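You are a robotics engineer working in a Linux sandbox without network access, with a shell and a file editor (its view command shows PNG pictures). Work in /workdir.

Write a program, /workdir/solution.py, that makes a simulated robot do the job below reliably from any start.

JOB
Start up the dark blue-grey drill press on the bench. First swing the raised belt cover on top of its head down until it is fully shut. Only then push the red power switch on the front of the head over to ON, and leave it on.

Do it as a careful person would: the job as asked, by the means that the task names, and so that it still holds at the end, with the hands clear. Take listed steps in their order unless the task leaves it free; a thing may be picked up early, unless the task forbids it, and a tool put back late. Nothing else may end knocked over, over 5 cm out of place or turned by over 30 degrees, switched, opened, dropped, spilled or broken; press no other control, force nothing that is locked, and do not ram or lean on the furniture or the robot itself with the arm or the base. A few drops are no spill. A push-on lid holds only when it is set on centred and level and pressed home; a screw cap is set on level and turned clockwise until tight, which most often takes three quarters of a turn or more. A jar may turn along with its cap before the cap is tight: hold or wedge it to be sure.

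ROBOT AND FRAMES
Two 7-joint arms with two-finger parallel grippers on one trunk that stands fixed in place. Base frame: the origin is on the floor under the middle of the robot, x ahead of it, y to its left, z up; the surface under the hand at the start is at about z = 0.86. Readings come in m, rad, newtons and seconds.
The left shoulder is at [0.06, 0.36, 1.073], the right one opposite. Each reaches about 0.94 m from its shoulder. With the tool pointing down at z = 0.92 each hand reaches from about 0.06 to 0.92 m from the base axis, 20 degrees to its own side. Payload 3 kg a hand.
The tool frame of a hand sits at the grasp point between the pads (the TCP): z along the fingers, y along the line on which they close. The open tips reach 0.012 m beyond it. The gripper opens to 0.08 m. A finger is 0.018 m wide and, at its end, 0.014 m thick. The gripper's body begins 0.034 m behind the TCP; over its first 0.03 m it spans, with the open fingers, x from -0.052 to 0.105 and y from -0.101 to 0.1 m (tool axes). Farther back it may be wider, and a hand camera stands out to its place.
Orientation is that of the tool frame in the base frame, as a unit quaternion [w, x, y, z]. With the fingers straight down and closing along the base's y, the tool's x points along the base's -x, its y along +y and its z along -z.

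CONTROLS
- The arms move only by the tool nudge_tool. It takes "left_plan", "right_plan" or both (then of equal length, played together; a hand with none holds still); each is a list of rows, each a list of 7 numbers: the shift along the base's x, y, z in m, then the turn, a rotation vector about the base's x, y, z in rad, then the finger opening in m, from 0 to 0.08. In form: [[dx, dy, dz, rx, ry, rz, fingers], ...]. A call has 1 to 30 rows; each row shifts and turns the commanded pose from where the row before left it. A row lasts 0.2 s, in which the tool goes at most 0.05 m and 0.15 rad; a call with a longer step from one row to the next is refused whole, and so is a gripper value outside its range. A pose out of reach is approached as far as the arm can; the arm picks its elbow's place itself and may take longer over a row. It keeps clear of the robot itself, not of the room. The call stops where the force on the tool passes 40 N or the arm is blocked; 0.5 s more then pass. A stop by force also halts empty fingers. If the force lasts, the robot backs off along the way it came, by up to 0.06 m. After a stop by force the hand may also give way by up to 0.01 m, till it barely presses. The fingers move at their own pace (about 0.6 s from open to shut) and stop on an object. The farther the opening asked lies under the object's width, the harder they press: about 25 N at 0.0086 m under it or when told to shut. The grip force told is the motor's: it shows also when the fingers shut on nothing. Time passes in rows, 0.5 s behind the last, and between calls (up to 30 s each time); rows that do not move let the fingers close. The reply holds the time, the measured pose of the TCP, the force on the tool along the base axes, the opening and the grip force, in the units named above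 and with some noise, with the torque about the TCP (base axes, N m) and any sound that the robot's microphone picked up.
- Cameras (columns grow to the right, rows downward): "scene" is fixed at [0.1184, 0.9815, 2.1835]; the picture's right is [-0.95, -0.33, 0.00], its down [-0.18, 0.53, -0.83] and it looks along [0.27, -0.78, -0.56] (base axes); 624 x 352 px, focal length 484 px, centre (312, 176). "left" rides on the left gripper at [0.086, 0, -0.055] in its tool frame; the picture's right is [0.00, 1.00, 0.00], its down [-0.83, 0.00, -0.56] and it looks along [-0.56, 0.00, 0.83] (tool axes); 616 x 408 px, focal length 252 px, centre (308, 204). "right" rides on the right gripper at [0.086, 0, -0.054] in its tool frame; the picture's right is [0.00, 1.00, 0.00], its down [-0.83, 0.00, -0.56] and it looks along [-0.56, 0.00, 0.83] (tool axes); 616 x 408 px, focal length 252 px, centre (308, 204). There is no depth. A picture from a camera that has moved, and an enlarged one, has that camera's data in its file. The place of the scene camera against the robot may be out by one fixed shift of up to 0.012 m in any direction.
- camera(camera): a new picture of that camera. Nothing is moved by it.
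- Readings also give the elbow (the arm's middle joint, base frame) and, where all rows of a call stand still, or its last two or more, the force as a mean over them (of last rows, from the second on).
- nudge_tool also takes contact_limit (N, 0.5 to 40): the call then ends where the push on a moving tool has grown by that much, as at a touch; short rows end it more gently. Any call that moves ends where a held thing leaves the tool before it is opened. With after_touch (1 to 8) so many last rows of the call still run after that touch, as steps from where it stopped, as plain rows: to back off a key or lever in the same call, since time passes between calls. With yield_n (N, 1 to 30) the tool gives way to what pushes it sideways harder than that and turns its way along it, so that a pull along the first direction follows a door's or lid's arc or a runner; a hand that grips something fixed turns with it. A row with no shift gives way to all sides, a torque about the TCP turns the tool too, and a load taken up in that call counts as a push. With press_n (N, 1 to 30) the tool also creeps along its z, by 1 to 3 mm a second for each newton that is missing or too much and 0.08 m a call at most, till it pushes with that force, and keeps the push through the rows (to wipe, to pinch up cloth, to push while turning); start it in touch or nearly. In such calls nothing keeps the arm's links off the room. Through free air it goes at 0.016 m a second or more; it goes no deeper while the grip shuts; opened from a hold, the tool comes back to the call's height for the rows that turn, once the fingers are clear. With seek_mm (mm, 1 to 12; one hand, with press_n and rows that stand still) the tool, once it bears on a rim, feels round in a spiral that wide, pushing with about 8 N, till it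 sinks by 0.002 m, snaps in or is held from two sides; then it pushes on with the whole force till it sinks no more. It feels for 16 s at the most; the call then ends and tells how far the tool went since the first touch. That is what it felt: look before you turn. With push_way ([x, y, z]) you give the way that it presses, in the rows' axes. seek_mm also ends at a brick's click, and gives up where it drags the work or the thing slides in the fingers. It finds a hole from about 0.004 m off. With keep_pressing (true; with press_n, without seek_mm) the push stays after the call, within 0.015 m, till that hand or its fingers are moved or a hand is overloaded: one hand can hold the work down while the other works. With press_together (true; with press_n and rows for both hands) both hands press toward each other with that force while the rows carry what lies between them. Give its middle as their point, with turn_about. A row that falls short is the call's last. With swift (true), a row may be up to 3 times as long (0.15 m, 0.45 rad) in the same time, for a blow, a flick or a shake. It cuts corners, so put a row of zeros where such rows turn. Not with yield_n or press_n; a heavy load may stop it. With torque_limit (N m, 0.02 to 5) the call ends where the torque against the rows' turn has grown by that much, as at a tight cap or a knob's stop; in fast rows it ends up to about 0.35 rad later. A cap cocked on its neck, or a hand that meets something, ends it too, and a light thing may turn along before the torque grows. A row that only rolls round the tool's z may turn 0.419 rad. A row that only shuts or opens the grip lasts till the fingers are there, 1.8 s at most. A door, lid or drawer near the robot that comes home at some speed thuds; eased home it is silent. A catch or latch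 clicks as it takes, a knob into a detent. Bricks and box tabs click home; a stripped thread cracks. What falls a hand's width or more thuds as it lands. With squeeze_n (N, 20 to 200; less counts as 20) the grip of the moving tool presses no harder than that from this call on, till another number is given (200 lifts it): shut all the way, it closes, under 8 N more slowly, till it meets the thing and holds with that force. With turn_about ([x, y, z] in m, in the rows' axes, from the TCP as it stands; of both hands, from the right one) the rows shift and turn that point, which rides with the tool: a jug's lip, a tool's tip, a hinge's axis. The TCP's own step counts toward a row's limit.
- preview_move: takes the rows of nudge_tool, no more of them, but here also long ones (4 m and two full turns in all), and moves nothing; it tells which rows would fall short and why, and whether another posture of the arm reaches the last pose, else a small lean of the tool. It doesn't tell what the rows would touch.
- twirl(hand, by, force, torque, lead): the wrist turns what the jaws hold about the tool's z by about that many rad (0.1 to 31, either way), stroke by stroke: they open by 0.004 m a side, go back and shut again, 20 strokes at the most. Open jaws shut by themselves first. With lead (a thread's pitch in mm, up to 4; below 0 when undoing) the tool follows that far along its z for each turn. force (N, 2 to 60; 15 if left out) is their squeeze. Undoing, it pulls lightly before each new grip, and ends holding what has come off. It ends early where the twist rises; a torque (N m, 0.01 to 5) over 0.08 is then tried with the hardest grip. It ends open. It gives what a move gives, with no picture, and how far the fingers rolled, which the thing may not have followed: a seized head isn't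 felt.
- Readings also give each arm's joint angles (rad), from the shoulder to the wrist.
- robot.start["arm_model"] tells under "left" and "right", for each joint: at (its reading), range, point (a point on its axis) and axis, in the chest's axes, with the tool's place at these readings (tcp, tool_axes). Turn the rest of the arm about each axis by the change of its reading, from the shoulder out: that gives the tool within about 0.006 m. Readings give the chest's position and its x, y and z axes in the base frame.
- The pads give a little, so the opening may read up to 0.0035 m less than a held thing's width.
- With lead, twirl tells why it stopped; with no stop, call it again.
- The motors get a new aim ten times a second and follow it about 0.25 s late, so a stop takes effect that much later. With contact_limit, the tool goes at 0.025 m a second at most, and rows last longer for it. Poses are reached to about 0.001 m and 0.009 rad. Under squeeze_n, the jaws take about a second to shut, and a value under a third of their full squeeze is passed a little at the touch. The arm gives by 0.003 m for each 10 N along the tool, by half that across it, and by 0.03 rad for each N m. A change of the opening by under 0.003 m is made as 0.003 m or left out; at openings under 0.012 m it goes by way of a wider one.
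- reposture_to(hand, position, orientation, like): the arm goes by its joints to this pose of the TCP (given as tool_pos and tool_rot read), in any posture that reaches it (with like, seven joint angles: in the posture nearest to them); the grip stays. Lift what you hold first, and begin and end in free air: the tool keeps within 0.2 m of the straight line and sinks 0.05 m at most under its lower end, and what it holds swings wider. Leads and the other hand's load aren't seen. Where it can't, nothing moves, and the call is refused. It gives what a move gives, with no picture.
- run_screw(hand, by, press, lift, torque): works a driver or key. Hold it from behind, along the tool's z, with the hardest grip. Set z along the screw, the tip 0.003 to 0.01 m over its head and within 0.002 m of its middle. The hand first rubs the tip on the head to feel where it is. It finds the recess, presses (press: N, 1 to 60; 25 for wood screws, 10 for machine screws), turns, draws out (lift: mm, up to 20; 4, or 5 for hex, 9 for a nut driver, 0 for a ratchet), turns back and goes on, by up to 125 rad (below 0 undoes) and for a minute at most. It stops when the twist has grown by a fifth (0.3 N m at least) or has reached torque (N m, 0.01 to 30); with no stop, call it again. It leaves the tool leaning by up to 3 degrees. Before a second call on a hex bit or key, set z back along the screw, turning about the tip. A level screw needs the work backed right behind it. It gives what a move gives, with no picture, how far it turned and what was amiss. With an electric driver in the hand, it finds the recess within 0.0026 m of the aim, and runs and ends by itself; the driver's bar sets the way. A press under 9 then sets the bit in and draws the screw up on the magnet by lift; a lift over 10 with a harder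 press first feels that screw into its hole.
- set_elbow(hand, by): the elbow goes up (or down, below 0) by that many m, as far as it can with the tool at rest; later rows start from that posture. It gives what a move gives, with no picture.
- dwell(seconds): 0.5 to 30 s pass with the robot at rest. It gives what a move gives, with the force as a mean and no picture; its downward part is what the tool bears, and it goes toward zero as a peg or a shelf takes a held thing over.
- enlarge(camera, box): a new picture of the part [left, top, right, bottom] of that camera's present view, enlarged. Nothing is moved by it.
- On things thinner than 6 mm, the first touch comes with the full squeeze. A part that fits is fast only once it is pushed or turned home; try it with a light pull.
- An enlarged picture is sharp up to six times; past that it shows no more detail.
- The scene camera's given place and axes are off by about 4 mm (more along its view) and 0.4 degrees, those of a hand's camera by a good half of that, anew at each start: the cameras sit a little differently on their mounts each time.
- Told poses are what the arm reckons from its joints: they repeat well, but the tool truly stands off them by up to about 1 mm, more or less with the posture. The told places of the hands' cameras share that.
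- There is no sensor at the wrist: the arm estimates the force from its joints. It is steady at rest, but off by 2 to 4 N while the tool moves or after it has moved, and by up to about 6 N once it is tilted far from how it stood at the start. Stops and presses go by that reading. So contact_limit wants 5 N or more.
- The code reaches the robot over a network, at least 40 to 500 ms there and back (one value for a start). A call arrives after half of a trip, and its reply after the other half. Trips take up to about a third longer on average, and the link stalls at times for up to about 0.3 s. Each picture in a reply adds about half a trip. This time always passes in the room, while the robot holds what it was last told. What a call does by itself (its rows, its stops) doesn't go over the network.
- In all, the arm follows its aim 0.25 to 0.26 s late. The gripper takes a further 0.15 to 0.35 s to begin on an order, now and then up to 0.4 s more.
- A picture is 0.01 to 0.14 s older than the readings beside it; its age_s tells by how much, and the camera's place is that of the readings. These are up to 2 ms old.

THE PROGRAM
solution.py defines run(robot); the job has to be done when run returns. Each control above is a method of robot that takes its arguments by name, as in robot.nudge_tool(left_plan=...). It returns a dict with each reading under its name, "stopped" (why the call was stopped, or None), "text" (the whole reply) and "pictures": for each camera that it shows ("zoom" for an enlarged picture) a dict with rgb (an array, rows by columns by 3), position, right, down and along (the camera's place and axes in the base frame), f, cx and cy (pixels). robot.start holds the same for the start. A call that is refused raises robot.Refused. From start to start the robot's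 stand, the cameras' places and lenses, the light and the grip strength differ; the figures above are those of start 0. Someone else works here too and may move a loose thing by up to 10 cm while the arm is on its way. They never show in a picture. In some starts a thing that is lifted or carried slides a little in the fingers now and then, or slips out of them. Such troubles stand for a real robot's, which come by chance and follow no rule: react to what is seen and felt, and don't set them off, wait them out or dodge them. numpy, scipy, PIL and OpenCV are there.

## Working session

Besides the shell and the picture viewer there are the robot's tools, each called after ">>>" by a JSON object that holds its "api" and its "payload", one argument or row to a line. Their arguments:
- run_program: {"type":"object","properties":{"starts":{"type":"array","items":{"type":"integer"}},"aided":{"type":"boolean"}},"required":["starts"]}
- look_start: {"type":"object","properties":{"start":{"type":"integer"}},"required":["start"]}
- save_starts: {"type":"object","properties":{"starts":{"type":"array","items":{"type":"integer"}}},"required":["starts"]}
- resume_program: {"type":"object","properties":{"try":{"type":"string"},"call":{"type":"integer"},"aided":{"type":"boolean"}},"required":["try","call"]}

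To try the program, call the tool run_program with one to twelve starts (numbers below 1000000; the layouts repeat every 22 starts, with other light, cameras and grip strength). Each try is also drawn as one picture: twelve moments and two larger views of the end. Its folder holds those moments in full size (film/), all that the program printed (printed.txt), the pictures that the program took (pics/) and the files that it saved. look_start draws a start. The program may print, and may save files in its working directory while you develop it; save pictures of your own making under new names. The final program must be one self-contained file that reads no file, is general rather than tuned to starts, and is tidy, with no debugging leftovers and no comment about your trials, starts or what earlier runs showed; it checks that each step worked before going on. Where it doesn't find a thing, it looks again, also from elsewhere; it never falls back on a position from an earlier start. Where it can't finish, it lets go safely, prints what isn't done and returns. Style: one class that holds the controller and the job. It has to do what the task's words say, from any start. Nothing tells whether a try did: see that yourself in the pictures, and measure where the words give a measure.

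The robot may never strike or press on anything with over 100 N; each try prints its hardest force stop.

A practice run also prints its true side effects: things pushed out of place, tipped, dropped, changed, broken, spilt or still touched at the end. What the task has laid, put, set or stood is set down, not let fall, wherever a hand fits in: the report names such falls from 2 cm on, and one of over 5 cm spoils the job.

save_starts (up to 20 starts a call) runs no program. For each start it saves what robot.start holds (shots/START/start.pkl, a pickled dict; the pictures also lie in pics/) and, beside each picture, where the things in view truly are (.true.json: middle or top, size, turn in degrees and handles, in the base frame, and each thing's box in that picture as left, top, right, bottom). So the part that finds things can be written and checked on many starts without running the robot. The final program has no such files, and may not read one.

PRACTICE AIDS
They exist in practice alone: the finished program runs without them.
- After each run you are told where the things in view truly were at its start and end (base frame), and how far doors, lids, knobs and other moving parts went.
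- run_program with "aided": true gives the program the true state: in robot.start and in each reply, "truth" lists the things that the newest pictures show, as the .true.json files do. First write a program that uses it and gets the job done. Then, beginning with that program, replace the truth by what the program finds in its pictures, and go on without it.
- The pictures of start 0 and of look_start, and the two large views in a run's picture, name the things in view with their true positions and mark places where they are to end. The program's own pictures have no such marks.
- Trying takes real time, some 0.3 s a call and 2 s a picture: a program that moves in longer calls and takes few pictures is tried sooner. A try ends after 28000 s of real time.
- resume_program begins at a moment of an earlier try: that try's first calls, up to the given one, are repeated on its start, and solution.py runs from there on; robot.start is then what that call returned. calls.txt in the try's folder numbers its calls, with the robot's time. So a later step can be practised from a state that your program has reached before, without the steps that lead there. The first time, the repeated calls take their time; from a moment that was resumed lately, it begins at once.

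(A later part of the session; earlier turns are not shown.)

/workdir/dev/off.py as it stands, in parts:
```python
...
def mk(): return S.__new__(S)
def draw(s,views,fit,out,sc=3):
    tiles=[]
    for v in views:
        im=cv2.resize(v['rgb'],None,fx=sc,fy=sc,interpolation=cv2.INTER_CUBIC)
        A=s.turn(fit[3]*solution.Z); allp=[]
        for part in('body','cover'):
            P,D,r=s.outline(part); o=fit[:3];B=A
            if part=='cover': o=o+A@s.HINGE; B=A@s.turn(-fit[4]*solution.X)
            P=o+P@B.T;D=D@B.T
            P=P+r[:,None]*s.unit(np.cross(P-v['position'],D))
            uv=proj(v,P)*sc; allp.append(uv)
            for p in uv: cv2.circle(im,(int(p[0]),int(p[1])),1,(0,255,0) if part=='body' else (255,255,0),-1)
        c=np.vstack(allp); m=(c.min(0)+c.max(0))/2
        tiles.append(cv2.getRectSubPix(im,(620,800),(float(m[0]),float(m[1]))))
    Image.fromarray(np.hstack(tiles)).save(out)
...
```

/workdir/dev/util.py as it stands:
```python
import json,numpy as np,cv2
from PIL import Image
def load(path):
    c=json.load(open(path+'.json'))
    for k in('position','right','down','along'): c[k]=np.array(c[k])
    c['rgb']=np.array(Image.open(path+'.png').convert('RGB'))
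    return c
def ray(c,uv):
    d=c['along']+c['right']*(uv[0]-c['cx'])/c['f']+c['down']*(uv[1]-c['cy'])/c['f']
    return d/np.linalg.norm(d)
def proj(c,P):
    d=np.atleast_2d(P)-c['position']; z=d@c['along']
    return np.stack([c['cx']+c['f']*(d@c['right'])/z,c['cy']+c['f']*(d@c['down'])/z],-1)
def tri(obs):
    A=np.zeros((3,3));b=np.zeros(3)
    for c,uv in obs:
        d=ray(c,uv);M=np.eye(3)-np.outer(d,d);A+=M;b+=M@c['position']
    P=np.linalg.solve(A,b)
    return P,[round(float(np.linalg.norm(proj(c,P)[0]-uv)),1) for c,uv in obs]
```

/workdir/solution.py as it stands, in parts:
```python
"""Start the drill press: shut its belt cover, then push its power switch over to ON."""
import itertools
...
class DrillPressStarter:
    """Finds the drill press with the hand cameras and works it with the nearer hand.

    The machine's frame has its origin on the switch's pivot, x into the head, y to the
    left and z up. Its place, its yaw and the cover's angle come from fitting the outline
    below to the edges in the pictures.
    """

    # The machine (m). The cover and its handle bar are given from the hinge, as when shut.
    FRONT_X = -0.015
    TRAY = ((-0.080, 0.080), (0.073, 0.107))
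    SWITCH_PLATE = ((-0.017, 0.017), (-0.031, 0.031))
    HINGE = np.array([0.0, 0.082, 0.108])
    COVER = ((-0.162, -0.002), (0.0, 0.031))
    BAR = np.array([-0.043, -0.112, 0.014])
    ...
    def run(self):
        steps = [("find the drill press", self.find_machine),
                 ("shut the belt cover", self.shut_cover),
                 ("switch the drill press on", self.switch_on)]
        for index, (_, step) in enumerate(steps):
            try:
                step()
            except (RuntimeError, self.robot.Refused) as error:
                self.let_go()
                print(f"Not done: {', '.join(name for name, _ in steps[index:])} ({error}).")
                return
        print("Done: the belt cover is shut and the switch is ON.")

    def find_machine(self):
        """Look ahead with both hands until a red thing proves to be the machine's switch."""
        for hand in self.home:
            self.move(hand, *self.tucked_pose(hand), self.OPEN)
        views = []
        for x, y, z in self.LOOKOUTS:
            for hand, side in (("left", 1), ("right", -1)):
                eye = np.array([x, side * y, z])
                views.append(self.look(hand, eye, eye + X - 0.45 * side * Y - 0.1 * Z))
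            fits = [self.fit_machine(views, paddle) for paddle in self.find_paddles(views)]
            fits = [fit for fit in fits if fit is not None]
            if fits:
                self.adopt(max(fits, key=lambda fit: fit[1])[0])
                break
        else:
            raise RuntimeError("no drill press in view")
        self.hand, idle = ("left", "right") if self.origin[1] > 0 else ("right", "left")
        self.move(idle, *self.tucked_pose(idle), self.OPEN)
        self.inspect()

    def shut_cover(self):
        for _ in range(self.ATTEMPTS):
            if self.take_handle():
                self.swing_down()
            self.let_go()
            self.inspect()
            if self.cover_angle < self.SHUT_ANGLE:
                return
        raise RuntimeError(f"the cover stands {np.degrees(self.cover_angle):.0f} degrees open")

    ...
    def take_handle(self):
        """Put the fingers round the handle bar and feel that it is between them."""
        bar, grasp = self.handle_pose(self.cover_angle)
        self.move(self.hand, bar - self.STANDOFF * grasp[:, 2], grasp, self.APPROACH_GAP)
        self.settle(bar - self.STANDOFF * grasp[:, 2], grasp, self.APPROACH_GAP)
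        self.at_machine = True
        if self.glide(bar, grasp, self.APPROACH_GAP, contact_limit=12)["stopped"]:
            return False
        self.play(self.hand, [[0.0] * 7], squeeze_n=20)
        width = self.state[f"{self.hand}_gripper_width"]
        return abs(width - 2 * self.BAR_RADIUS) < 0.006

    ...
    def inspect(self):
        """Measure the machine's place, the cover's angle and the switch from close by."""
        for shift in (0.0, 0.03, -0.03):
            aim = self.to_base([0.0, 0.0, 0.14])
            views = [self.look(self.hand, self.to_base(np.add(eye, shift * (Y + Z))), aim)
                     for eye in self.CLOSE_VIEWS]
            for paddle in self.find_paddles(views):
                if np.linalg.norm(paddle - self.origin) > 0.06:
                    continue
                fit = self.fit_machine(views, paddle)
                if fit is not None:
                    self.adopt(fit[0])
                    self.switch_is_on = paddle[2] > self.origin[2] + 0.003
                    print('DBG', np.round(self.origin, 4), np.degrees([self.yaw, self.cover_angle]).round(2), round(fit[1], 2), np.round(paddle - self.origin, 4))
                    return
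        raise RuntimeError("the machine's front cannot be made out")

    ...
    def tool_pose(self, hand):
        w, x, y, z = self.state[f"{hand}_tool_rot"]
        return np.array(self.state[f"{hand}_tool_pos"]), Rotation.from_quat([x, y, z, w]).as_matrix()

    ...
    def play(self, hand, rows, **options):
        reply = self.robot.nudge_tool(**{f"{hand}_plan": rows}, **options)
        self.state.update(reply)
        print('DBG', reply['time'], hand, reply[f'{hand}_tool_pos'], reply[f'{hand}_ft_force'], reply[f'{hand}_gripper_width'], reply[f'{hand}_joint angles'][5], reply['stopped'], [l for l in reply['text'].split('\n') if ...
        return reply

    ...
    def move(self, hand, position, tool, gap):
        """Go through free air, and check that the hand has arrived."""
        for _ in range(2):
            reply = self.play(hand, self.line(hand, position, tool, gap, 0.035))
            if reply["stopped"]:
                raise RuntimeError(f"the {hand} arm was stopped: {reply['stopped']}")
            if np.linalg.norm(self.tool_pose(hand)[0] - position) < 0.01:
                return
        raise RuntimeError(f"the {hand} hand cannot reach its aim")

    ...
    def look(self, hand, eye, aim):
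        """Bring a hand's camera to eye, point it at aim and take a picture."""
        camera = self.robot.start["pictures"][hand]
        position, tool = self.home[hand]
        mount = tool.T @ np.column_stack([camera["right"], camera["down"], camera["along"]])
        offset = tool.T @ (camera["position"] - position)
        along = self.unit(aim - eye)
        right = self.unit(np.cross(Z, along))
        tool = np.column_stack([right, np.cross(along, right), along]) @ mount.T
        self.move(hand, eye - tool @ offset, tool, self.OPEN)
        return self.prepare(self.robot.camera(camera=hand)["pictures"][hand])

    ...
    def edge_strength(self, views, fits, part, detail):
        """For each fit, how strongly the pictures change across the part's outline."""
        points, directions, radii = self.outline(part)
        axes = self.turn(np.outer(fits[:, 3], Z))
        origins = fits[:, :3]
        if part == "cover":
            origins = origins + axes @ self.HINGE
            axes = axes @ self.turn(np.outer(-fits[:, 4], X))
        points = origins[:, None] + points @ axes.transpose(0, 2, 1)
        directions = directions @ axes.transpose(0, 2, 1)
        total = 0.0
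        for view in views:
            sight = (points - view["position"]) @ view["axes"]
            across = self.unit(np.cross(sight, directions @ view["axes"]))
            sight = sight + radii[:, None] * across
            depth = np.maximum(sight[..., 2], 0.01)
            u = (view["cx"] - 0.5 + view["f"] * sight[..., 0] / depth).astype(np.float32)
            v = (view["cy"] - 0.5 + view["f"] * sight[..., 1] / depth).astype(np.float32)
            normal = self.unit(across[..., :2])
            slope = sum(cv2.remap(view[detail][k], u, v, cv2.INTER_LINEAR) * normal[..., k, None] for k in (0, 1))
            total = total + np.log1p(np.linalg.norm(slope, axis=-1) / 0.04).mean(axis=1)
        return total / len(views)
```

View /workdir/pics/a.png

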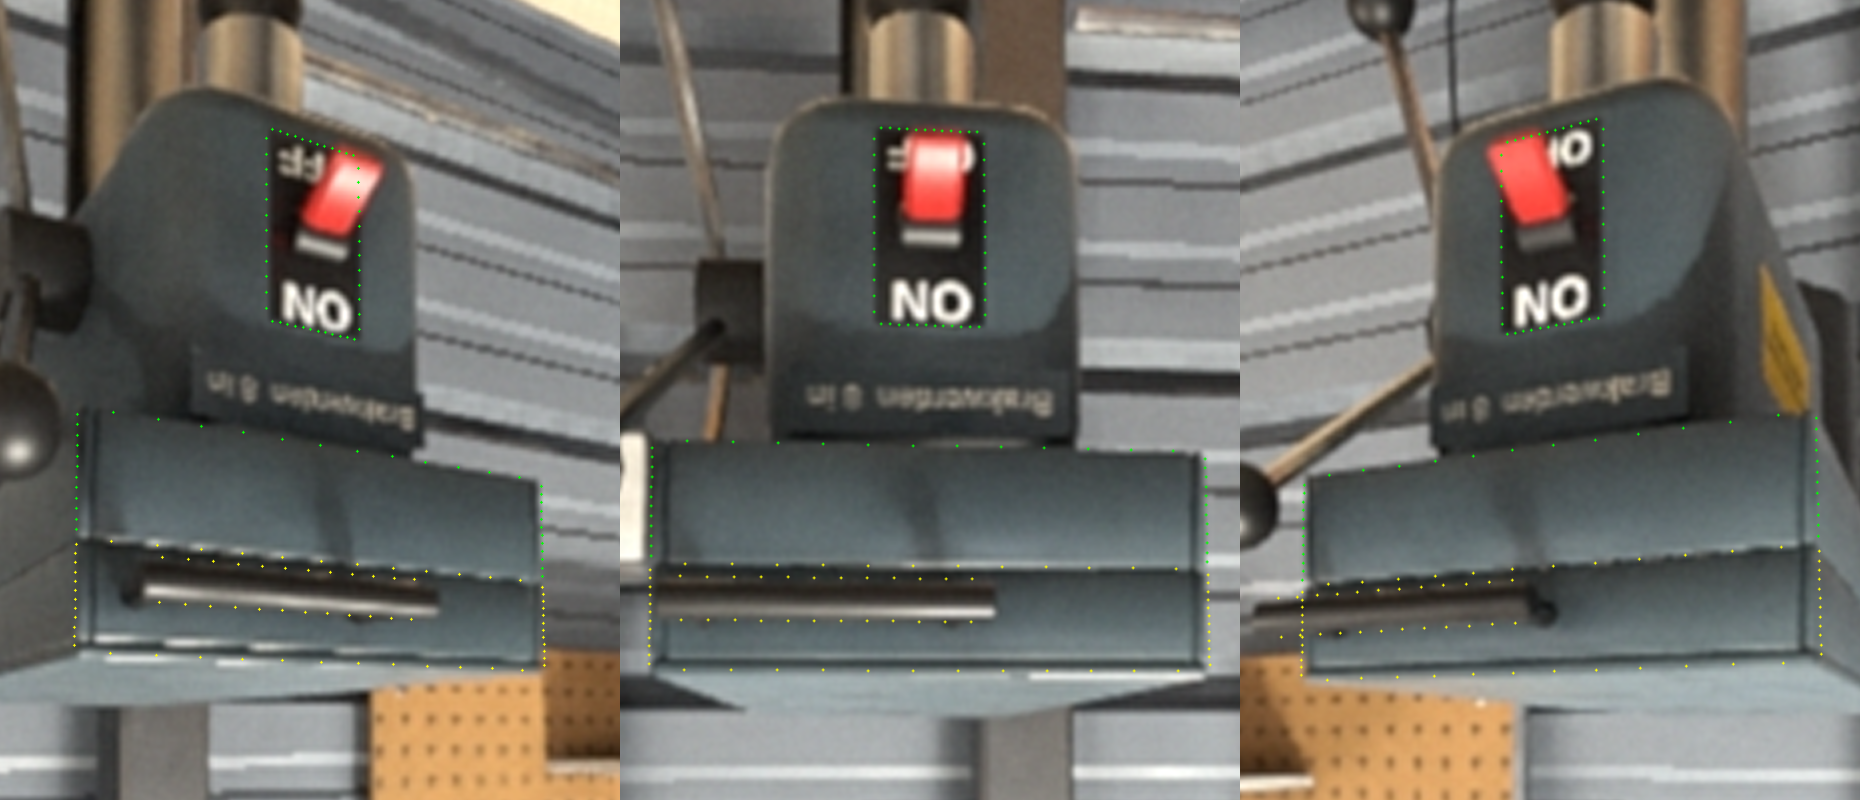

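```bash
cd /workdir; cat > dev/master.py <<'EOF'
"""Start the drill press: shut its belt cover, then push its power switch over to ON."""
import itertools

import cv2
import numpy as np
from scipy.spatial.transform import Rotation

X, Y, Z = np.eye(3)


def run(robot):
    DrillPressStarter(robot).run()


class DrillPressStarter:
    """Finds the drill press with the hand cameras and works it with the nearer hand.

    The machine's frame has its origin on the switch's pivot, x into the head, y to the
    left and z up. Its place, its yaw and the cover's angle come from fitting the outline
    of its front to the edges in the pictures.
    """

    # The machine's shape (m). Faces are ((y from, to), (z from, to)). The cover and its
    # handle bar are given from the hinge, as when shut. ON is marked above the paddle.
    FRONT_X = -0.015
    TRAY = ((-0.080, 0.080), (0.073, 0.108))
    SWITCH_PLATE = ((-0.017, 0.017), (-0.031, 0.031))
    HINGE = np.array([0.0, 0.082, 0.108])
    COVER = ((-0.162, -0.002), (0.0, 0.030))
    BAR = np.array([-0.043, -0.112, 0.0135])
    BAR_LENGTH, BAR_RADIUS = 0.084, 0.005
    PADDLE_X = -0.018

    # Places for the cameras (m): in the base frame with y to the hand's own side, and
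    # in the machine's frame.
    LOOKOUTS = ((0.27, 0.32, 1.45), (0.27, 0.22, 1.36), (0.27, 0.42, 1.55))
    CLOSE_VIEWS = ((-0.27, -0.16, 0.16), (-0.30, -0.03, 0.16), (-0.28, 0.11, 0.16))

    # The hand: finger openings (m), the tool pointing ahead with its camera below, and
    # the upper edge of the fingertips in that tool's frame.
    OPEN, APPROACH_GAP, LOOSE_GAP, CLOSED = 0.08, 0.05, 0.018, 0.0
    LEVEL_TOOL = np.column_stack([-Z, Y, X])
    TIP_EDGE = np.array([-0.009, 0.0, 0.012])
    STANDOFF = 0.08

    SHUT_TOLERANCE = np.radians(1.0)
    MIN_MERIT = 1.25
    ATTEMPTS = 3

    def __init__(self, robot):
        self.robot = robot
        self.state = dict(robot.start)
        self.home = {hand: self.tool_pose(hand) for hand in ("left", "right")}
        self.hand = None
        self.at_machine = False
        self.origin = None
        self.axes = None
        self.cover_angle = None
        self.switch_is_on = False

    # ------------------------------------------------------------------ the job

    def run(self):
        steps = [("find the drill press", self.find_machine),
                 ("shut the belt cover", self.shut_cover),
                 ("push the switch to ON", self.switch_on)]
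        for index, (_, step) in enumerate(steps):
            try:
                step()
            except (RuntimeError, self.robot.Refused) as error:
                print(f"Not done: {', '.join(name for name, _ in steps[index:])} ({error}).")
                self.give_up()
                return
        print("Done: the belt cover is shut and the switch is ON.")

    def find_machine(self):
        """Look ahead with both hands until a red thing proves to be the machine's switch."""
        for hand in self.home:
            self.tuck(hand)
        views = []
        for x, y, z in self.LOOKOUTS:
            for hand, side in (("left", 1), ("right", -1)):
                eye = np.array([x, side * y, z])
                views.append(self.look(hand, eye, eye + [1.0, -0.45 * side, -0.1]))
            if self.measure(views):
                break
        else:
            raise RuntimeError("no drill press in view")
        self.hand, idle = ("left", "right") if self.origin[1] > 0 else ("right", "left")
        self.tuck(idle)
        self.inspect()

    def shut_cover(self):
        for _ in range(self.ATTEMPTS):
            if self.cover_is_shut():
                return
            if self.take_handle():
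                self.swing_down()
            self.withdraw(self.APPROACH_GAP)
            self.inspect()
        if not self.cover_is_shut():
            raise RuntimeError(f"the cover stands {np.degrees(self.cover_angle):.0f} degrees open")

    def switch_on(self):
        for attempt in range(self.ATTEMPTS):
            if self.switch_is_on:
                return
            self.push_paddle(height=0.003 * attempt)
            self.withdraw(self.CLOSED)
            self.inspect()
        if not self.switch_is_on:
            raise RuntimeError("the switch is not at ON")

    def give_up(self):
        try:
            self.withdraw(self.APPROACH_GAP)
        except (RuntimeError, self.robot.Refused) as error:
            print(f"The hand could not be drawn clear ({error}).")

    def cover_is_shut(self):
        return self.cover_angle < self.SHUT_TOLERANCE

    def take_handle(self):
        """Put the fingers round the bar, camera toward the hinge, and feel that it is there."""
        lifted = self.turn(-self.cover_angle * X)
        tool = self.axes @ lifted @ self.turn(np.pi / 2 * X) @ self.LEVEL_TOOL
        if not self.approach(self.to_base(self.HINGE + lifted @ self.BAR), tool, self.APPROACH_GAP):
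            return False
        self.set_fingers(self.CLOSED)
        return abs(self.state[f"{self.hand}_gripper_width"] - 2 * self.BAR_RADIUS) < 0.005

    def swing_down(self):
        """Lead the bar round the hinge in loose fingers, then grip it and ease the cover home."""
        margin = np.radians(6)
        if self.cover_angle > 2 * margin:
            self.set_fingers(self.LOOSE_GAP)
            if self.swing(self.cover_angle - margin, np.radians(2.5), self.LOOSE_GAP, force=20):
                return
            self.set_fingers(self.CLOSED)
            rest = margin
        else:
            rest = self.cover_angle
        self.swing(rest + margin, np.radians(0.4), self.CLOSED, force=10)

    def swing(self, angle, step, gap, force):
        """Turn the hand down about the hinge; tell whether it met that much force."""
        count = int(np.ceil(angle / step))
        row = [0.0, 0.0, 0.0, *(self.axes[:, 0] * angle / count), gap]
        hinge = self.to_base(self.HINGE + self.BAR[0] * X)
        for first in range(0, count, 30):
            about = hinge - self.tool_pose(self.hand)[0]
            rows = [row] * min(30, count - first)
            if self.play(self.hand, rows, turn_about=about.tolist(), contact_limit=force):
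                return True
        return False

    def push_paddle(self, height):
        """Lift the paddle with the shut fingertips, to that height over its pivot."""
        tool = self.axes @ self.turn(np.radians(15) * Y) @ self.LEVEL_TOOL
        below, above = (self.to_base([self.PADDLE_X, 0.0, z]) - tool @ self.TIP_EDGE
                        for z in (-0.032, height))
        if self.approach(below, tool, self.CLOSED):
            self.play(self.hand, self.line(self.hand, above, tool, self.CLOSED, 0.002), contact_limit=10)
            self.play(self.hand, self.line(self.hand, below, tool, self.CLOSED, 0.01))

    def inspect(self):
        """Measure the machine from close by, and from other places if it cannot be made out."""
        for shift in (0.0, 0.03, -0.03):
            aim = self.to_base([0.0, 0.0, 0.14])
            views = [self.look(self.hand, self.to_base(eye + shift * (Y + Z)), aim)
                     for eye in self.CLOSE_VIEWS]
            if self.measure(views):
                return
        raise RuntimeError("the machine's front cannot be made out")

    # ------------------------------------------------------------------ geometry

    def to_base(self, point):
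        return self.origin + self.axes @ point

    @staticmethod
    def turn(vector):
        return Rotation.from_rotvec(vector).as_matrix()

    @staticmethod
    def unit(vector):
        return vector / np.linalg.norm(vector, axis=-1, keepdims=True)

    # ------------------------------------------------------------------ moving

    def tool_pose(self, hand):
        w, x, y, z = self.state[f"{hand}_tool_rot"]
        return np.array(self.state[f"{hand}_tool_pos"]), Rotation.from_quat([x, y, z, w]).as_matrix()

    def play(self, hand, rows, **options):
        """Run rows on one hand; tell why they were stopped, if they were."""
        reply = self.robot.nudge_tool(**{f"{hand}_plan": rows}, **options)
        self.state.update(reply)
        dbg(reply['time'], hand, reply[f'{hand}_tool_pos'], reply[f'{hand}_ft_force'], reply[f'{hand}_gripper_width'], reply[f'{hand}_joint angles'], [l[:30] for l in reply['text'].split('\n') if not l.startswith(('left', 'right', 'chest', 'time'))])  # DBG
        return reply["stopped"]

    def line(self, hand, position, tool, gap, step):
        """Rows that take a hand straight to a pose and let it come to rest."""
        here, axes = self.tool_pose(hand)
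        shift = position - here
        turn = Rotation.from_matrix(tool @ axes.T).as_rotvec()
        count = max(np.linalg.norm(shift) / step, np.linalg.norm(turn) / 0.12)
        count = int(np.clip(np.ceil(count), 1, 29))
        return [[*(shift / count), *(turn / count), gap]] * count + [[0.0] * 6 + [gap]]

    def move(self, hand, position, tool, gap, tolerance=0.01):
        """Go through free air, and check that the hand has arrived."""
        for _ in range(3):
            stopped = self.play(hand, self.line(hand, position, tool, gap, 0.035))
            if stopped:
                raise RuntimeError(f"the {hand} arm was stopped: {stopped}")
            here, axes = self.tool_pose(hand)
            if np.linalg.norm(here - position) < tolerance and np.abs(axes - tool).max() < 0.05:
                return
        raise RuntimeError(f"the {hand} hand cannot reach its aim")

    def set_fingers(self, gap):
        self.play(self.hand, [[0.0] * 6 + [gap]], squeeze_n=20)

    def tuck(self, hand):
        """Hold a hand as at the start, but drawn back toward its shoulder."""
        (x, y, z), tool = self.home[hand]
        self.move(hand, np.array([min(x, 0.36), y, z + 0.03]), tool, self.OPEN)

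    def approach(self, position, tool, gap):
        """Come to a pose from in front of the machine; tell whether the way was free."""
        self.move(self.hand, position - self.STANDOFF * self.axes[:, 0], tool, gap, tolerance=0.004)
        self.set_fingers(gap)
        self.at_machine = True
        return not self.play(self.hand, self.line(self.hand, position, tool, gap, 0.005), contact_limit=12)

    def withdraw(self, gap):
        """Let go and draw the hand straight back, if it is at the machine."""
        if self.at_machine:
            self.set_fingers(gap)
            position, tool = self.tool_pose(self.hand)
            self.move(self.hand, position - self.STANDOFF * self.axes[:, 0], tool, gap)
            self.at_machine = False

    def look(self, hand, eye, aim):
        """Bring a hand's camera to eye, point it at aim and take a picture."""
        camera = self.robot.start["pictures"][hand]
        position, tool = self.home[hand]
        mount = tool.T @ np.column_stack([camera["right"], camera["down"], camera["along"]])
        offset = tool.T @ (camera["position"] - position)
        along = self.unit(aim - eye)
        right = self.unit(np.cross(Z, along))
        tool = np.column_stack([right, np.cross(along, right), along]) @ mount.T
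        self.move(hand, eye - tool @ offset, tool, self.OPEN)
        return self.prepare(self.robot.camera(camera=hand)["pictures"][hand])

    # ------------------------------------------------------------------ seeing

    def measure(self, views):
        """Take the machine's place, cover and switch from the views; tell whether it was seen."""
        fits = [(*self.fit_machine(views, paddle), paddle) for paddle in self.find_paddles(views)]
        for f, m, p in fits: dbg('FIT', np.round(f[:3], 4), np.degrees(f[3:]).round(2), round(m, 2), np.round(p - f[:3], 4))  # DBG
        if not fits:
            return False
        fit, merit, paddle = max(fits, key=lambda item: item[1])
        if merit < self.MIN_MERIT:
            return False
        self.origin, self.axes, self.cover_angle = fit[:3], self.turn(fit[3] * Z), fit[4]
        self.switch_is_on = paddle[2] - self.origin[2] > 0.003
        return True

    def prepare(self, picture):
        """Add to a picture its red patches and its gradients, coarse and fine."""
        view = dict(picture)
        view["axes"] = np.column_stack([view["right"], view["down"], view["along"]])
        view["patches"] = self.red_patches(view)
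        level = np.log(view["rgb"].astype(np.float32) + 25)
        for detail, sigma in (("coarse", 1.8), ("fine", 0.8)):
            smooth = cv2.GaussianBlur(level, (0, 0), sigma)
            view[detail] = [cv2.Sobel(smooth, cv2.CV_32F, dx, 1 - dx, scale=sigma / 8) for dx in (1, 0)]
        return view

    def red_patches(self, view):
        """The ray and the angular size of each bright red patch, the largest first."""
        red, green, blue = cv2.split(cv2.GaussianBlur(view["rgb"].astype(np.float32), (0, 0), 0.7))
        mask = (red > 80) & (red - green > 0.35 * red) & (np.abs(green - blue) < 0.4 * (red - green))
        # Closing joins what a highlight has split.
        mask = cv2.morphologyEx(mask.astype(np.uint8), cv2.MORPH_CLOSE, np.ones((5, 5), np.uint8))
        _, _, stats, middles = cv2.connectedComponentsWithStats(mask)
        patches = [(self.unit(view["axes"] @ [u - view["cx"], v - view["cy"], view["f"]]), np.sqrt(area) / view["f"])
                   for area, (u, v) in zip(stats[1:, cv2.CC_STAT_AREA], middles[1:] + 0.5) if area >= 12]
        return sorted(patches, key=lambda patch: -patch[1])

    @staticmethod
    def find_paddles(views):
        """Places in reach where the rays of red patches of a paddle's size meet."""
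        def meet(rays):
            across = [np.eye(3) - np.outer(ray, ray) for _, ray in rays]
            pull = sum(plane @ eye for plane, (eye, _) in zip(across, rays))
            return np.linalg.lstsq(sum(across), pull, rcond=None)[0]

        def sightings(point):
            for view in views:
                sight = point - view["position"]
                for ray, size in view["patches"]:
                    miss = np.linalg.norm(np.cross(sight, ray))
                    if miss < 0.012 and 0.006 < size * (sight @ view["along"]) < 0.035:
                        yield view["position"], ray
                        break

        bundles = [list(sightings(meet([(a["position"], ray_a), (b["position"], ray_b)])))
                   for a, b in itertools.combinations(views, 2)
                   for (ray_a, _), (ray_b, _) in itertools.product(a["patches"], b["patches"])]
        paddles = []
        for rays in sorted((rays for rays in bundles if len(rays) >= 2), key=len, reverse=True):
            point = meet(rays)
            if np.linalg.norm(point[:2]) < 1.1 and all(np.linalg.norm(point - p) > 0.03 for p in paddles):
                paddles.append(point)
        return paddles

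    def fit_machine(self, views, paddle):
        """Fit (x, y, z, yaw, cover angle) round a paddle, and give the fit's merit.

        The merit tells how much better the outline lies on edges than it does just beside.
        """
        def best(fits, parts, detail):
            fits = np.array(fits)
            return fits[np.argmax(sum(self.edge_strength(views, fits, part, detail) for part in parts))]

        sideways = (-0.004, 0.0, 0.004)
        shifts = list(itertools.product(sideways, sideways, np.arange(-0.015, 0.016, 0.003)))
        fit = best([[*(paddle - self.turn(yaw * Z) @ (self.PADDLE_X * X) + shift), yaw, 0.0]
                    for yaw in np.radians(np.arange(-36, 37, 4)) for shift in shifts], ["body"], "coarse")
        fit = best([[*fit[:4], angle] for angle in np.radians(np.arange(0, 106))], ["cover"], "coarse")
        steps = np.array(list(itertools.product((0, -1, 1), repeat=5))) * [0.001, 0.001, 0.001, 0.01, 0.005]
        for scale in (2, 2, 1, 1, 0.5, 0.25):
            fit = best(fit + scale * steps, ["body", "cover"], "coarse" if scale > 1 else "fine")
        beside = fit + 0.007 * np.array([[0, y, z, 0, 0] for y, z in itertools.product((0, -1, 1), repeat=2)])
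        strengths = [self.edge_strength(views, beside, part, "fine") for part in ("body", "cover")]
        return fit, min(strength[0] / (strength[1:].mean() + 1e-6) for strength in strengths)

    def outline(self, part):
        """Points along a part's edges, the edges' directions, and their offset where it is round."""
        def rectangle(x, ys, zs):
            return ([((x, ys[0], z), (x, ys[1], z), 0.0) for z in zs]
                    + [((x, y, zs[0]), (x, y, zs[1]), 0.0) for y in ys])

        if part == "body":
            edges = rectangle(self.FRONT_X, *self.TRAY) + rectangle(0.0, *self.SWITCH_PLATE)
        else:
            ends = self.BAR - self.BAR_LENGTH / 2 * Y, self.BAR + self.BAR_LENGTH / 2 * Y
            edges = rectangle(self.FRONT_X, *self.COVER) + [(*ends, side * self.BAR_RADIUS) for side in (-1, 1)]
        samples = [(a + t * np.subtract(b, a), self.unit(np.subtract(b, a)), radius)
                   for a, b, radius in edges for t in np.linspace(0.06, 0.94, 12)]
        return [np.array(column) for column in zip(*samples)]

    def edge_strength(self, views, fits, part, detail):
        """For each fit, how strongly the pictures change across the part's outline."""
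        points, directions, radii = self.outline(part)
        origins, axes = fits[:, :3], self.turn(np.outer(fits[:, 3], Z))
        if part == "cover":
            origins, axes = origins + axes @ self.HINGE, axes @ self.turn(np.outer(-fits[:, 4], X))
        points = origins[:, None] + points @ axes.transpose(0, 2, 1)
        directions = directions @ axes.transpose(0, 2, 1)
        total = 0.0
        for view in views:
            sight = (points - view["position"]) @ view["axes"]
            across = self.unit(np.cross(sight, directions @ view["axes"]))
            sight = sight + radii[:, None] * across
            depth = np.maximum(sight[..., 2], 0.01)
            u = (view["cx"] - 0.5 + view["f"] * sight[..., 0] / depth).astype(np.float32)
            v = (view["cy"] - 0.5 + view["f"] * sight[..., 1] / depth).astype(np.float32)
            normal = self.unit(across[..., :2])
            slope = sum(cv2.remap(view[detail][k], u, v, cv2.INTER_LINEAR) * normal[..., k, None] for k in (0, 1))
            total = total + np.log1p(np.linalg.norm(slope, axis=-1) / 0.04).mean(axis=1)
        return total / len(views)
def dbg(*a): print(*a, file=open('log.txt', 'a'))  # DBG
EOF
cp dev/master.py solution.py
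cat > dev/false.py <<'EOF'
from off import *
import glob
s=mk(); rng=np.random.default_rng(0)
for d in sorted(glob.glob('/workdir/runs/007_*')):
    fs=[f[:-4] for f in sorted(glob.glob(d+'/pics/*.png')) if '/000_' not in f]
    V=[s.prepare(load(f)) for f in fs]
    for G in (V[:2],V[2:5],V[5:8],V[8:11]):
        ps=s.find_paddles(G); f,m=s.fit_machine(G,ps[0])
        fm=[s.fit_machine(G,ps[0]+rng.uniform(-1,1,3)*[0.15,0.2,0.1])[1] for _ in range(25)]
        print(len(ps),f[:3],np.degrees(f[3:]).round(2),round(m,2),(ps[0]-f[:3]),'false',np.sort(fm)[-4:].round(2))
EOF
cd dev; python3 false.py
```

```text
1 [ 0.5855 -0.1428  1.3384] [-0.71 60.36] 1.44 [-0.0157 -0.0017 -0.0077] false [1.28 1.31 1.31 1.37]
1 [ 0.5827 -0.1451  1.3346] [-0.43 60.93] 1.75 [-0.0152 -0.0003 -0.0077] false [1.25 1.25 1.25 1.29]
1 [ 0.5839 -0.1454  1.3346] [0.72 0.21] 1.89 [-0.0162  0.0003 -0.0077] false [1.35 1.36 1.38 1.43]
1 [ 0.5834 -0.1455  1.3343] [0.57 0.5 ] 1.81 [-0.0178  0.0008  0.0088] false [1.29 1.29 1.31 1.33]
2 [ 0.6322 -0.0966  1.3405] [-1.42 59.21] 1.36 [-0.0145  0.0003 -0.0072] false [1.27 1.29 1.41 1.52]
1 [ 0.6358 -0.0948  1.3379] [-1.29 59.28] 1.65 [-0.0162 -0.0008 -0.0057] false [1.19 1.26 1.28 1.36]
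1 [ 0.6355 -0.0955  1.3382] [-0.43  0.  ] 1.75 [-0.016  -0.0003 -0.006 ] false [1.31 1.36 1.37 1.65]
1 [ 0.6364 -0.0954  1.3378] [-0.57  0.07] 1.75 [-0.019   0.0003  0.0092] false [1.24 1.26 1.28 1.34]
1 [ 0.5852 -0.0907  1.3406] [-1.56 57.72] 1.38 [-0.015  -0.0025 -0.0072] false [1.28 1.29 1.44 1.47]
1 [ 0.5844 -0.0939  1.3365] [-0.29 59.93] 1.63 [-0.0165  0.0003 -0.006 ] false [1.23 1.32 1.37 1.48]
1 [ 0.5853 -0.0941  1.3365] [ 0.   -0.07] 1.77 [-0.0178  0.0003 -0.0057] false [1.23 1.24 1.3  1.56]
1 [ 0.5868 -0.0941  1.336 ] [-0.14  0.07] 1.75 [-0.0213  0.0005  0.0108] false [1.26 1.26 1.29 1.4 ]
```

>>> {"api": "run_program", "payload": {
  "starts": [3,4,8,10,14,25]
}}

```text
start 3: the program ran to its end; ended at 111 s after 55 calls; force stops 0; side effects: none; picture: runs/009_start3/film.png
truly, at the start (base frame, m): belt cover middle [0.755, -0.083, 1.53], turned to 60.0 degrees (shut 0.0, open 100.0); drill press switch middle [0.57, -0.145, 1.331], turned to -0.0 degrees (shut 0.0, open 50.0); drill press feed lever middle [0.67, -0.231, 1.33], turned to -0.0 degrees (shut 0.0, open 160.0); drill press quill middle [0.635, -0.145, 1.303], slid to -0.0 (shut 0.0, open 0.07); drill press chuck middle [0.635, -0.145, 1.212], turned to 0.0 degrees (shut 0.0, open 360.0); cup lid middle [0.471, -0.502, 1.032], turned -62.0 degrees; drill vise screw middle [0.503, -0.145, 1.07], turned to -0.0 degrees (shut 0.0, open 2520.0); drill vise jaw middle [0.58, -0.145, 1.069], slid to -0.0 (shut 0.0, open 0.028); drill press table middle [0.64, -0.145, 1.041], slid to 0.06 (shut 0.0, open 0.08); paper coffee cup middle [0.579, -0.306, 0.941], turned -62.0 degrees; paper coffee cup middle [0.471, -0.502, 0.941], turned -62.0 degrees; table crank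 middle [0.77, -0.217, 1.068], turned to -0.0 degrees (shut -2160.0, open 720.0); tape measure middle [0.539, 0.482, 0.895], turned -50.0 degrees
truly, at the end (base frame, m): belt cover middle [0.755, -0.146, 1.47], turned to -0.0 degrees (shut 0.0, open 100.0); drill press switch middle [0.57, -0.145, 1.345], turned to 50.0 degrees (shut 0.0, open 50.0); drill press quill middle [0.635, -0.145, 1.302], slid to 0.0 (shut 0.0, open 0.07); drill press feed lever middle [0.67, -0.231, 1.33], turned to -0.0 degrees (shut 0.0, open 160.0); drill press chuck middle [0.635, -0.145, 1.212], turned to 96036.0 degrees (shut 0.0, open 360.0)
truly, parts that move: belt cover turns from 0 (shut) to 100 (open) degrees: 60 at the start, -0 to 61.2 on the way, -0 at the end; drill press switch turns from 0 (shut) to 50 (open) degrees: -0 at the start, -0 to 50 on the way, 50 at the end; drill press feed lever turns from 0 (shut) to 160 (open) degrees: -0 at the start, -0 to -0 on the way, -0 at the end; drill press quill slides from 0 (shut) to 70 (open) mm: -0 at the start, -0 to -0 on the way, 0 at the end; drill press chuck turns from 0 (shut) to 360 (open) degrees: 0 at the start, 0 to 96036 on the way, 96036 at the end; drill vise screw turns from 0 (shut) to 2520 (open) degrees: -0 at the start, -0 to -0 on the way, -0 at the end; drill vise jaw slides from 0 (shut) to 28 (open) mm: -0 at the start, -0 to -0 on the way, -0 at the end; drill press table slides from 0 (shut) to 80 (open) mm: 60 at the start, 60 to 60 on the way, 60 at the end
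Done: the belt cover is shut and the switch is ON.

start 4: the program ran to its end; ended at 73 s after 42 calls; force stops 0; side effects: none; picture: runs/009_start4/film.png
truly, at the start (base frame, m): belt cover middle [0.805, -0.033, 1.53], turned to 60.0 degrees (shut 0.0, open 100.0); drill press switch middle [0.62, -0.095, 1.331], turned to -0.0 degrees (shut 0.0, open 50.0); drill press feed lever middle [0.72, -0.181, 1.33], turned to -0.0 degrees (shut 0.0, open 160.0); drill press quill middle [0.685, -0.095, 1.303], slid to -0.0 (shut 0.0, open 0.07); cup lid middle [0.521, -0.452, 1.032], turned -62.0 degrees; drill press chuck middle [0.685, -0.095, 1.212], turned to 0.0 degrees (shut 0.0, open 360.0); drill vise screw middle [0.553, -0.095, 1.07], turned to -0.0 degrees (shut 0.0, open 2520.0); drill vise jaw middle [0.63, -0.095, 1.069], slid to -0.0 (shut 0.0, open 0.028); paper coffee cup middle [0.521, -0.452, 0.941], turned -62.0 degrees; paper coffee cup middle [0.629, -0.256, 0.941], turned -62.0 degrees; drill press table middle [0.69, -0.095, 1.041], slid to 0.06 (shut 0.0, open 0.08); table crank middle [0.82, -0.167, 1.068], turned to -0.0 degrees (shut -2160.0, open 720.0); tape measure middle [0.589, 0.532, 0.895], turned -50.0 degrees
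truly, at the end (base frame, m): belt cover middle [0.805, -0.096, 1.47], turned to -0.0 degrees (shut 0.0, open 100.0); drill press switch middle [0.62, -0.095, 1.345], turned to 50.0 degrees (shut 0.0, open 50.0); drill press quill middle [0.685, -0.095, 1.302], slid to 0.0 (shut 0.0, open 0.07); drill press feed lever middle [0.72, -0.181, 1.33], turned to -0.0 degrees (shut 0.0, open 160.0); drill press chuck middle [0.685, -0.095, 1.212], turned to 72099.5 degrees (shut 0.0, open 360.0)
truly, parts that move: belt cover turns from 0 (shut) to 100 (open) degrees: 60 at the start, -0 to 60 on the way, -0 at the end; drill press switch turns from 0 (shut) to 50 (open) degrees: -0 at the start, -0 to 50 on the way, 50 at the end; drill press feed lever turns from 0 (shut) to 160 (open) degrees: -0 at the start, -0 to -0 on the way, -0 at the end; drill press quill slides from 0 (shut) to 70 (open) mm: -0 at the start, -0 to -0 on the way, 0 at the end; drill press chuck turns from 0 (shut) to 360 (open) degrees: 0 at the start, 0 to 72099.5 on the way, 72099.5 at the end; drill vise screw turns from 0 (shut) to 2520 (open) degrees: -0 at the start, -0 to -0 on the way, -0 at the end; drill vise jaw slides from 0 (shut) to 28 (open) mm: -0 at the start, -0 to -0 on the way, -0 at the end; drill press table slides from 0 (shut) to 80 (open) mm: 60 at the start, 60 to 60 on the way, 60 at the end
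Done: the belt cover is shut and the switch is ON.

start 8: the program ran to its end; ended at 77 s after 42 calls; force stops 0; side effects: none; picture: runs/009_start8/film.png
truly, at the start (base frame, m): belt cover middle [0.755, -0.033, 1.53], turned to 60.0 degrees (shut 0.0, open 100.0); drill press switch middle [0.57, -0.095, 1.331], turned to -0.0 degrees (shut 0.0, open 50.0); drill press feed lever middle [0.67, -0.181, 1.33], turned to -0.0 degrees (shut 0.0, open 160.0); drill press quill middle [0.635, -0.095, 1.303], slid to -0.0 (shut 0.0, open 0.07); drill press chuck middle [0.635, -0.095, 1.212], turned to 0.0 degrees (shut 0.0, open 360.0); cup lid middle [0.471, -0.452, 1.032], turned -62.0 degrees; drill vise jaw middle [0.58, -0.095, 1.069], slid to -0.0 (shut 0.0, open 0.028); drill vise screw middle [0.503, -0.095, 1.07], turned to -0.0 degrees (shut 0.0, open 2520.0); table crank middle [0.77, -0.167, 1.068], turned to -0.0 degrees (shut -2160.0, open 720.0); drill press table middle [0.64, -0.095, 1.041], slid to 0.06 (shut 0.0, open 0.08); paper coffee cup middle [0.579, -0.256, 0.941], turned -62.0 degrees; paper coffee cup middle [0.471, -0.452, 0.941], turned -62.0 degrees; tape measure middle [0.539, 0.532, 0.895], turned -50.0 degrees
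truly, at the end (base frame, m): belt cover middle [0.755, -0.096, 1.47], turned to -0.0 degrees (shut 0.0, open 100.0); drill press switch middle [0.57, -0.095, 1.345], turned to 50.0 degrees (shut 0.0, open 50.0); drill press quill middle [0.635, -0.095, 1.302], slid to 0.0 (shut 0.0, open 0.07); drill press feed lever middle [0.67, -0.181, 1.33], turned to -0.0 degrees (shut 0.0, open 160.0); drill press chuck middle [0.635, -0.095, 1.212], turned to 76636.9 degrees (shut 0.0, open 360.0)
truly, parts that move: belt cover turns from 0 (shut) to 100 (open) degrees: 60 at the start, -0 to 60.4 on the way, -0 at the end; drill press switch turns from 0 (shut) to 50 (open) degrees: -0 at the start, -0 to 50 on the way, 50 at the end; drill press feed lever turns from 0 (shut) to 160 (open) degrees: -0 at the start, -0 to -0 on the way, -0 at the end; drill press quill slides from 0 (shut) to 70 (open) mm: -0 at the start, -0 to -0 on the way, 0 at the end; drill press chuck turns from 0 (shut) to 360 (open) degrees: 0 at the start, 0 to 76636.9 on the way, 76636.9 at the end; drill vise jaw slides from 0 (shut) to 28 (open) mm: -0 at the start, -0 to -0 on the way, -0 at the end; drill vise screw turns from 0 (shut) to 2520 (open) degrees: -0 at the start, -0 to -0 on the way, -0 at the end; table crank turns from -2160 (shut) to 720 (open) degrees: -0 at the start, -0 to -0 on the way, -0 at the end
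Done: the belt cover is shut and the switch is ON.

start 10: the program ran to its end; ended at 72 s after 42 calls; force stops 0; side effects: none; picture: runs/009_start10/film.png
truly, at the start (base frame, m): belt cover middle [0.805, -0.033, 1.53], turned to 60.0 degrees (shut 0.0, open 100.0); drill press switch middle [0.62, -0.095, 1.331], turned to -0.0 degrees (shut 0.0, open 50.0); drill press feed lever middle [0.72, -0.181, 1.33], turned to -0.0 degrees (shut 0.0, open 160.0); drill press quill middle [0.685, -0.095, 1.303], slid to -0.0 (shut 0.0, open 0.07); cup lid middle [0.521, -0.452, 1.032], turned -62.0 degrees; drill press chuck middle [0.685, -0.095, 1.212], turned to 0.0 degrees (shut 0.0, open 360.0); drill vise screw middle [0.553, -0.095, 1.07], turned to -0.0 degrees (shut 0.0, open 2520.0); drill vise jaw middle [0.63, -0.095, 1.069], slid to -0.0 (shut 0.0, open 0.028); paper coffee cup middle [0.521, -0.452, 0.941], turned -62.0 degrees; paper coffee cup middle [0.629, -0.256, 0.941], turned -62.0 degrees; drill press table middle [0.69, -0.095, 1.041], slid to 0.06 (shut 0.0, open 0.08); table crank middle [0.82, -0.167, 1.068], turned to -0.0 degrees (shut -2160.0, open 720.0); tape measure middle [0.589, 0.532, 0.895], turned -50.0 degrees
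truly, at the end (base frame, m): belt cover middle [0.805, -0.096, 1.47], turned to -0.0 degrees (shut 0.0, open 100.0); drill press switch middle [0.62, -0.095, 1.345], turned to 50.0 degrees (shut 0.0, open 50.0); drill press quill middle [0.685, -0.095, 1.302], slid to 0.0 (shut 0.0, open 0.07); drill press feed lever middle [0.72, -0.181, 1.33], turned to -0.0 degrees (shut 0.0, open 160.0); drill press chuck middle [0.685, -0.095, 1.212], turned to 72691.4 degrees (shut 0.0, open 360.0)
truly, parts that move: belt cover turns from 0 (shut) to 100 (open) degrees: 60 at the start, -0 to 60 on the way, -0 at the end; drill press switch turns from 0 (shut) to 50 (open) degrees: -0 at the start, -0 to 50 on the way, 50 at the end; drill press feed lever turns from 0 (shut) to 160 (open) degrees: -0 at the start, -0 to -0 on the way, -0 at the end; drill press quill slides from 0 (shut) to 70 (open) mm: -0 at the start, -0 to -0 on the way, 0 at the end; drill press chuck turns from 0 (shut) to 360 (open) degrees: 0 at the start, 0 to 72691.4 on the way, 72691.4 at the end; drill vise screw turns from 0 (shut) to 2520 (open) degrees: -0 at the start, -0 to -0 on the way, -0 at the end; drill vise jaw slides from 0 (shut) to 28 (open) mm: -0 at the start, -0 to -0 on the way, -0 at the end; drill press table slides from 0 (shut) to 80 (open) mm: 60 at the start, 60 to 60 on the way, 60 at the end
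Done: the belt cover is shut and the switch is ON.

start 14: the program ran to its end; ended at 77 s after 42 calls; force stops 0; side effects: none; picture: runs/009_start14/film.png
truly, at the start (base frame, m): belt cover middle [0.755, -0.033, 1.53], turned to 60.0 degrees (shut 0.0, open 100.0); drill press switch middle [0.57, -0.095, 1.331], turned to -0.0 degrees (shut 0.0, open 50.0); drill press feed lever middle [0.67, -0.181, 1.33], turned to -0.0 degrees (shut 0.0, open 160.0); drill press quill middle [0.635, -0.095, 1.303], slid to -0.0 (shut 0.0, open 0.07); drill press chuck middle [0.635, -0.095, 1.212], turned to 0.0 degrees (shut 0.0, open 360.0); cup lid middle [0.471, -0.452, 1.032], turned -62.0 degrees; drill vise jaw middle [0.58, -0.095, 1.069], slid to -0.0 (shut 0.0, open 0.028); drill vise screw middle [0.503, -0.095, 1.07], turned to -0.0 degrees (shut 0.0, open 2520.0); table crank middle [0.77, -0.167, 1.068], turned to -0.0 degrees (shut -2160.0, open 720.0); drill press table middle [0.64, -0.095, 1.041], slid to 0.06 (shut 0.0, open 0.08); paper coffee cup middle [0.579, -0.256, 0.941], turned -62.0 degrees; paper coffee cup middle [0.471, -0.452, 0.941], turned -62.0 degrees; tape measure middle [0.539, 0.532, 0.895], turned -50.0 degrees
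truly, at the end (base frame, m): belt cover middle [0.755, -0.096, 1.47], turned to -0.0 degrees (shut 0.0, open 100.0); drill press switch middle [0.57, -0.095, 1.345], turned to 49.9 degrees (shut 0.0, open 50.0); drill press quill middle [0.635, -0.095, 1.302], slid to 0.0 (shut 0.0, open 0.07); drill press feed lever middle [0.67, -0.181, 1.33], turned to -0.0 degrees (shut 0.0, open 160.0); drill press chuck middle [0.635, -0.095, 1.212], turned to 74861.4 degrees (shut 0.0, open 360.0)
truly, parts that move: belt cover turns from 0 (shut) to 100 (open) degrees: 60 at the start, -0 to 60.4 on the way, -0 at the end; drill press switch turns from 0 (shut) to 50 (open) degrees: -0 at the start, -0 to 49.9 on the way, 49.9 at the end; drill press feed lever turns from 0 (shut) to 160 (open) degrees: -0 at the start, -0 to -0 on the way, -0 at the end; drill press quill slides from 0 (shut) to 70 (open) mm: -0 at the start, -0 to -0 on the way, 0 at the end; drill press chuck turns from 0 (shut) to 360 (open) degrees: 0 at the start, 0 to 74861.4 on the way, 74861.4 at the end; drill vise jaw slides from 0 (shut) to 28 (open) mm: -0 at the start, -0 to -0 on the way, -0 at the end; drill vise screw turns from 0 (shut) to 2520 (open) degrees: -0 at the start, -0 to -0 on the way, -0 at the end; table crank turns from -2160 (shut) to 720 (open) degrees: -0 at the start, -0 to -0 on the way, -0 at the end
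Done: the belt cover is shut and the switch is ON.

start 25: the program ran to its end; ended at 78 s after 42 calls; force stops 0; side effects: none; picture: runs/009_start25/film.png
truly, at the start (base frame, m): belt cover middle [0.755, -0.083, 1.53], turned to 60.0 degrees (shut 0.0, open 100.0); drill press switch middle [0.57, -0.145, 1.331], turned to -0.0 degrees (shut 0.0, open 50.0); drill press feed lever middle [0.67, -0.231, 1.33], turned to -0.0 degrees (shut 0.0, open 160.0); drill press quill middle [0.635, -0.145, 1.303], slid to -0.0 (shut 0.0, open 0.07); drill press chuck middle [0.635, -0.145, 1.212], turned to 0.0 degrees (shut 0.0, open 360.0); cup lid middle [0.471, -0.502, 1.032], turned -62.0 degrees; drill vise screw middle [0.503, -0.145, 1.07], turned to -0.0 degrees (shut 0.0, open 2520.0); drill vise jaw middle [0.58, -0.145, 1.069], slid to -0.0 (shut 0.0, open 0.028); drill press table middle [0.64, -0.145, 1.041], slid to 0.06 (shut 0.0, open 0.08); paper coffee cup middle [0.579, -0.306, 0.941], turned -62.0 degrees; paper coffee cup middle [0.471, -0.502, 0.941], turned -62.0 degrees; table crank middle [0.77, -0.217, 1.068], turned to -0.0 degrees (shut -2160.0, open 720.0); tape measure middle [0.539, 0.482, 0.895], turned -50.0 degrees
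truly, at the end (base frame, m): belt cover middle [0.755, -0.146, 1.47], turned to -0.0 degrees (shut 0.0, open 100.0); drill press switch middle [0.57, -0.145, 1.345], turned to 50.0 degrees (shut 0.0, open 50.0); drill press quill middle [0.635, -0.145, 1.302], slid to 0.0 (shut 0.0, open 0.07); drill press feed lever middle [0.67, -0.231, 1.33], turned to -0.0 degrees (shut 0.0, open 160.0); drill press chuck middle [0.635, -0.145, 1.212], turned to 82621.0 degrees (shut 0.0, open 360.0)
truly, parts that move: belt cover turns from 0 (shut) to 100 (open) degrees: 60 at the start, -0 to 60 on the way, -0 at the end; drill press switch turns from 0 (shut) to 50 (open) degrees: -0 at the start, -0 to 50 on the way, 50 at the end; drill press feed lever turns from 0 (shut) to 160 (open) degrees: -0 at the start, -0 to -0 on the way, -0 at the end; drill press quill slides from 0 (shut) to 70 (open) mm: -0 at the start, -0 to -0 on the way, 0 at the end; drill press chuck turns from 0 (shut) to 360 (open) degrees: 0 at the start, 0 to 82621 on the way, 82621 at the end; drill vise screw turns from 0 (shut) to 2520 (open) degrees: -0 at the start, -0 to -0 on the way, -0 at the end; drill vise jaw slides from 0 (shut) to 28 (open) mm: -0 at the start, -0 to -0 on the way, -0 at the end; drill press table slides from 0 (shut) to 80 (open) mm: 60 at the start, 60 to 60 on the way, 60 at the end
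Done: the belt cover is shut and the switch is ON.
```

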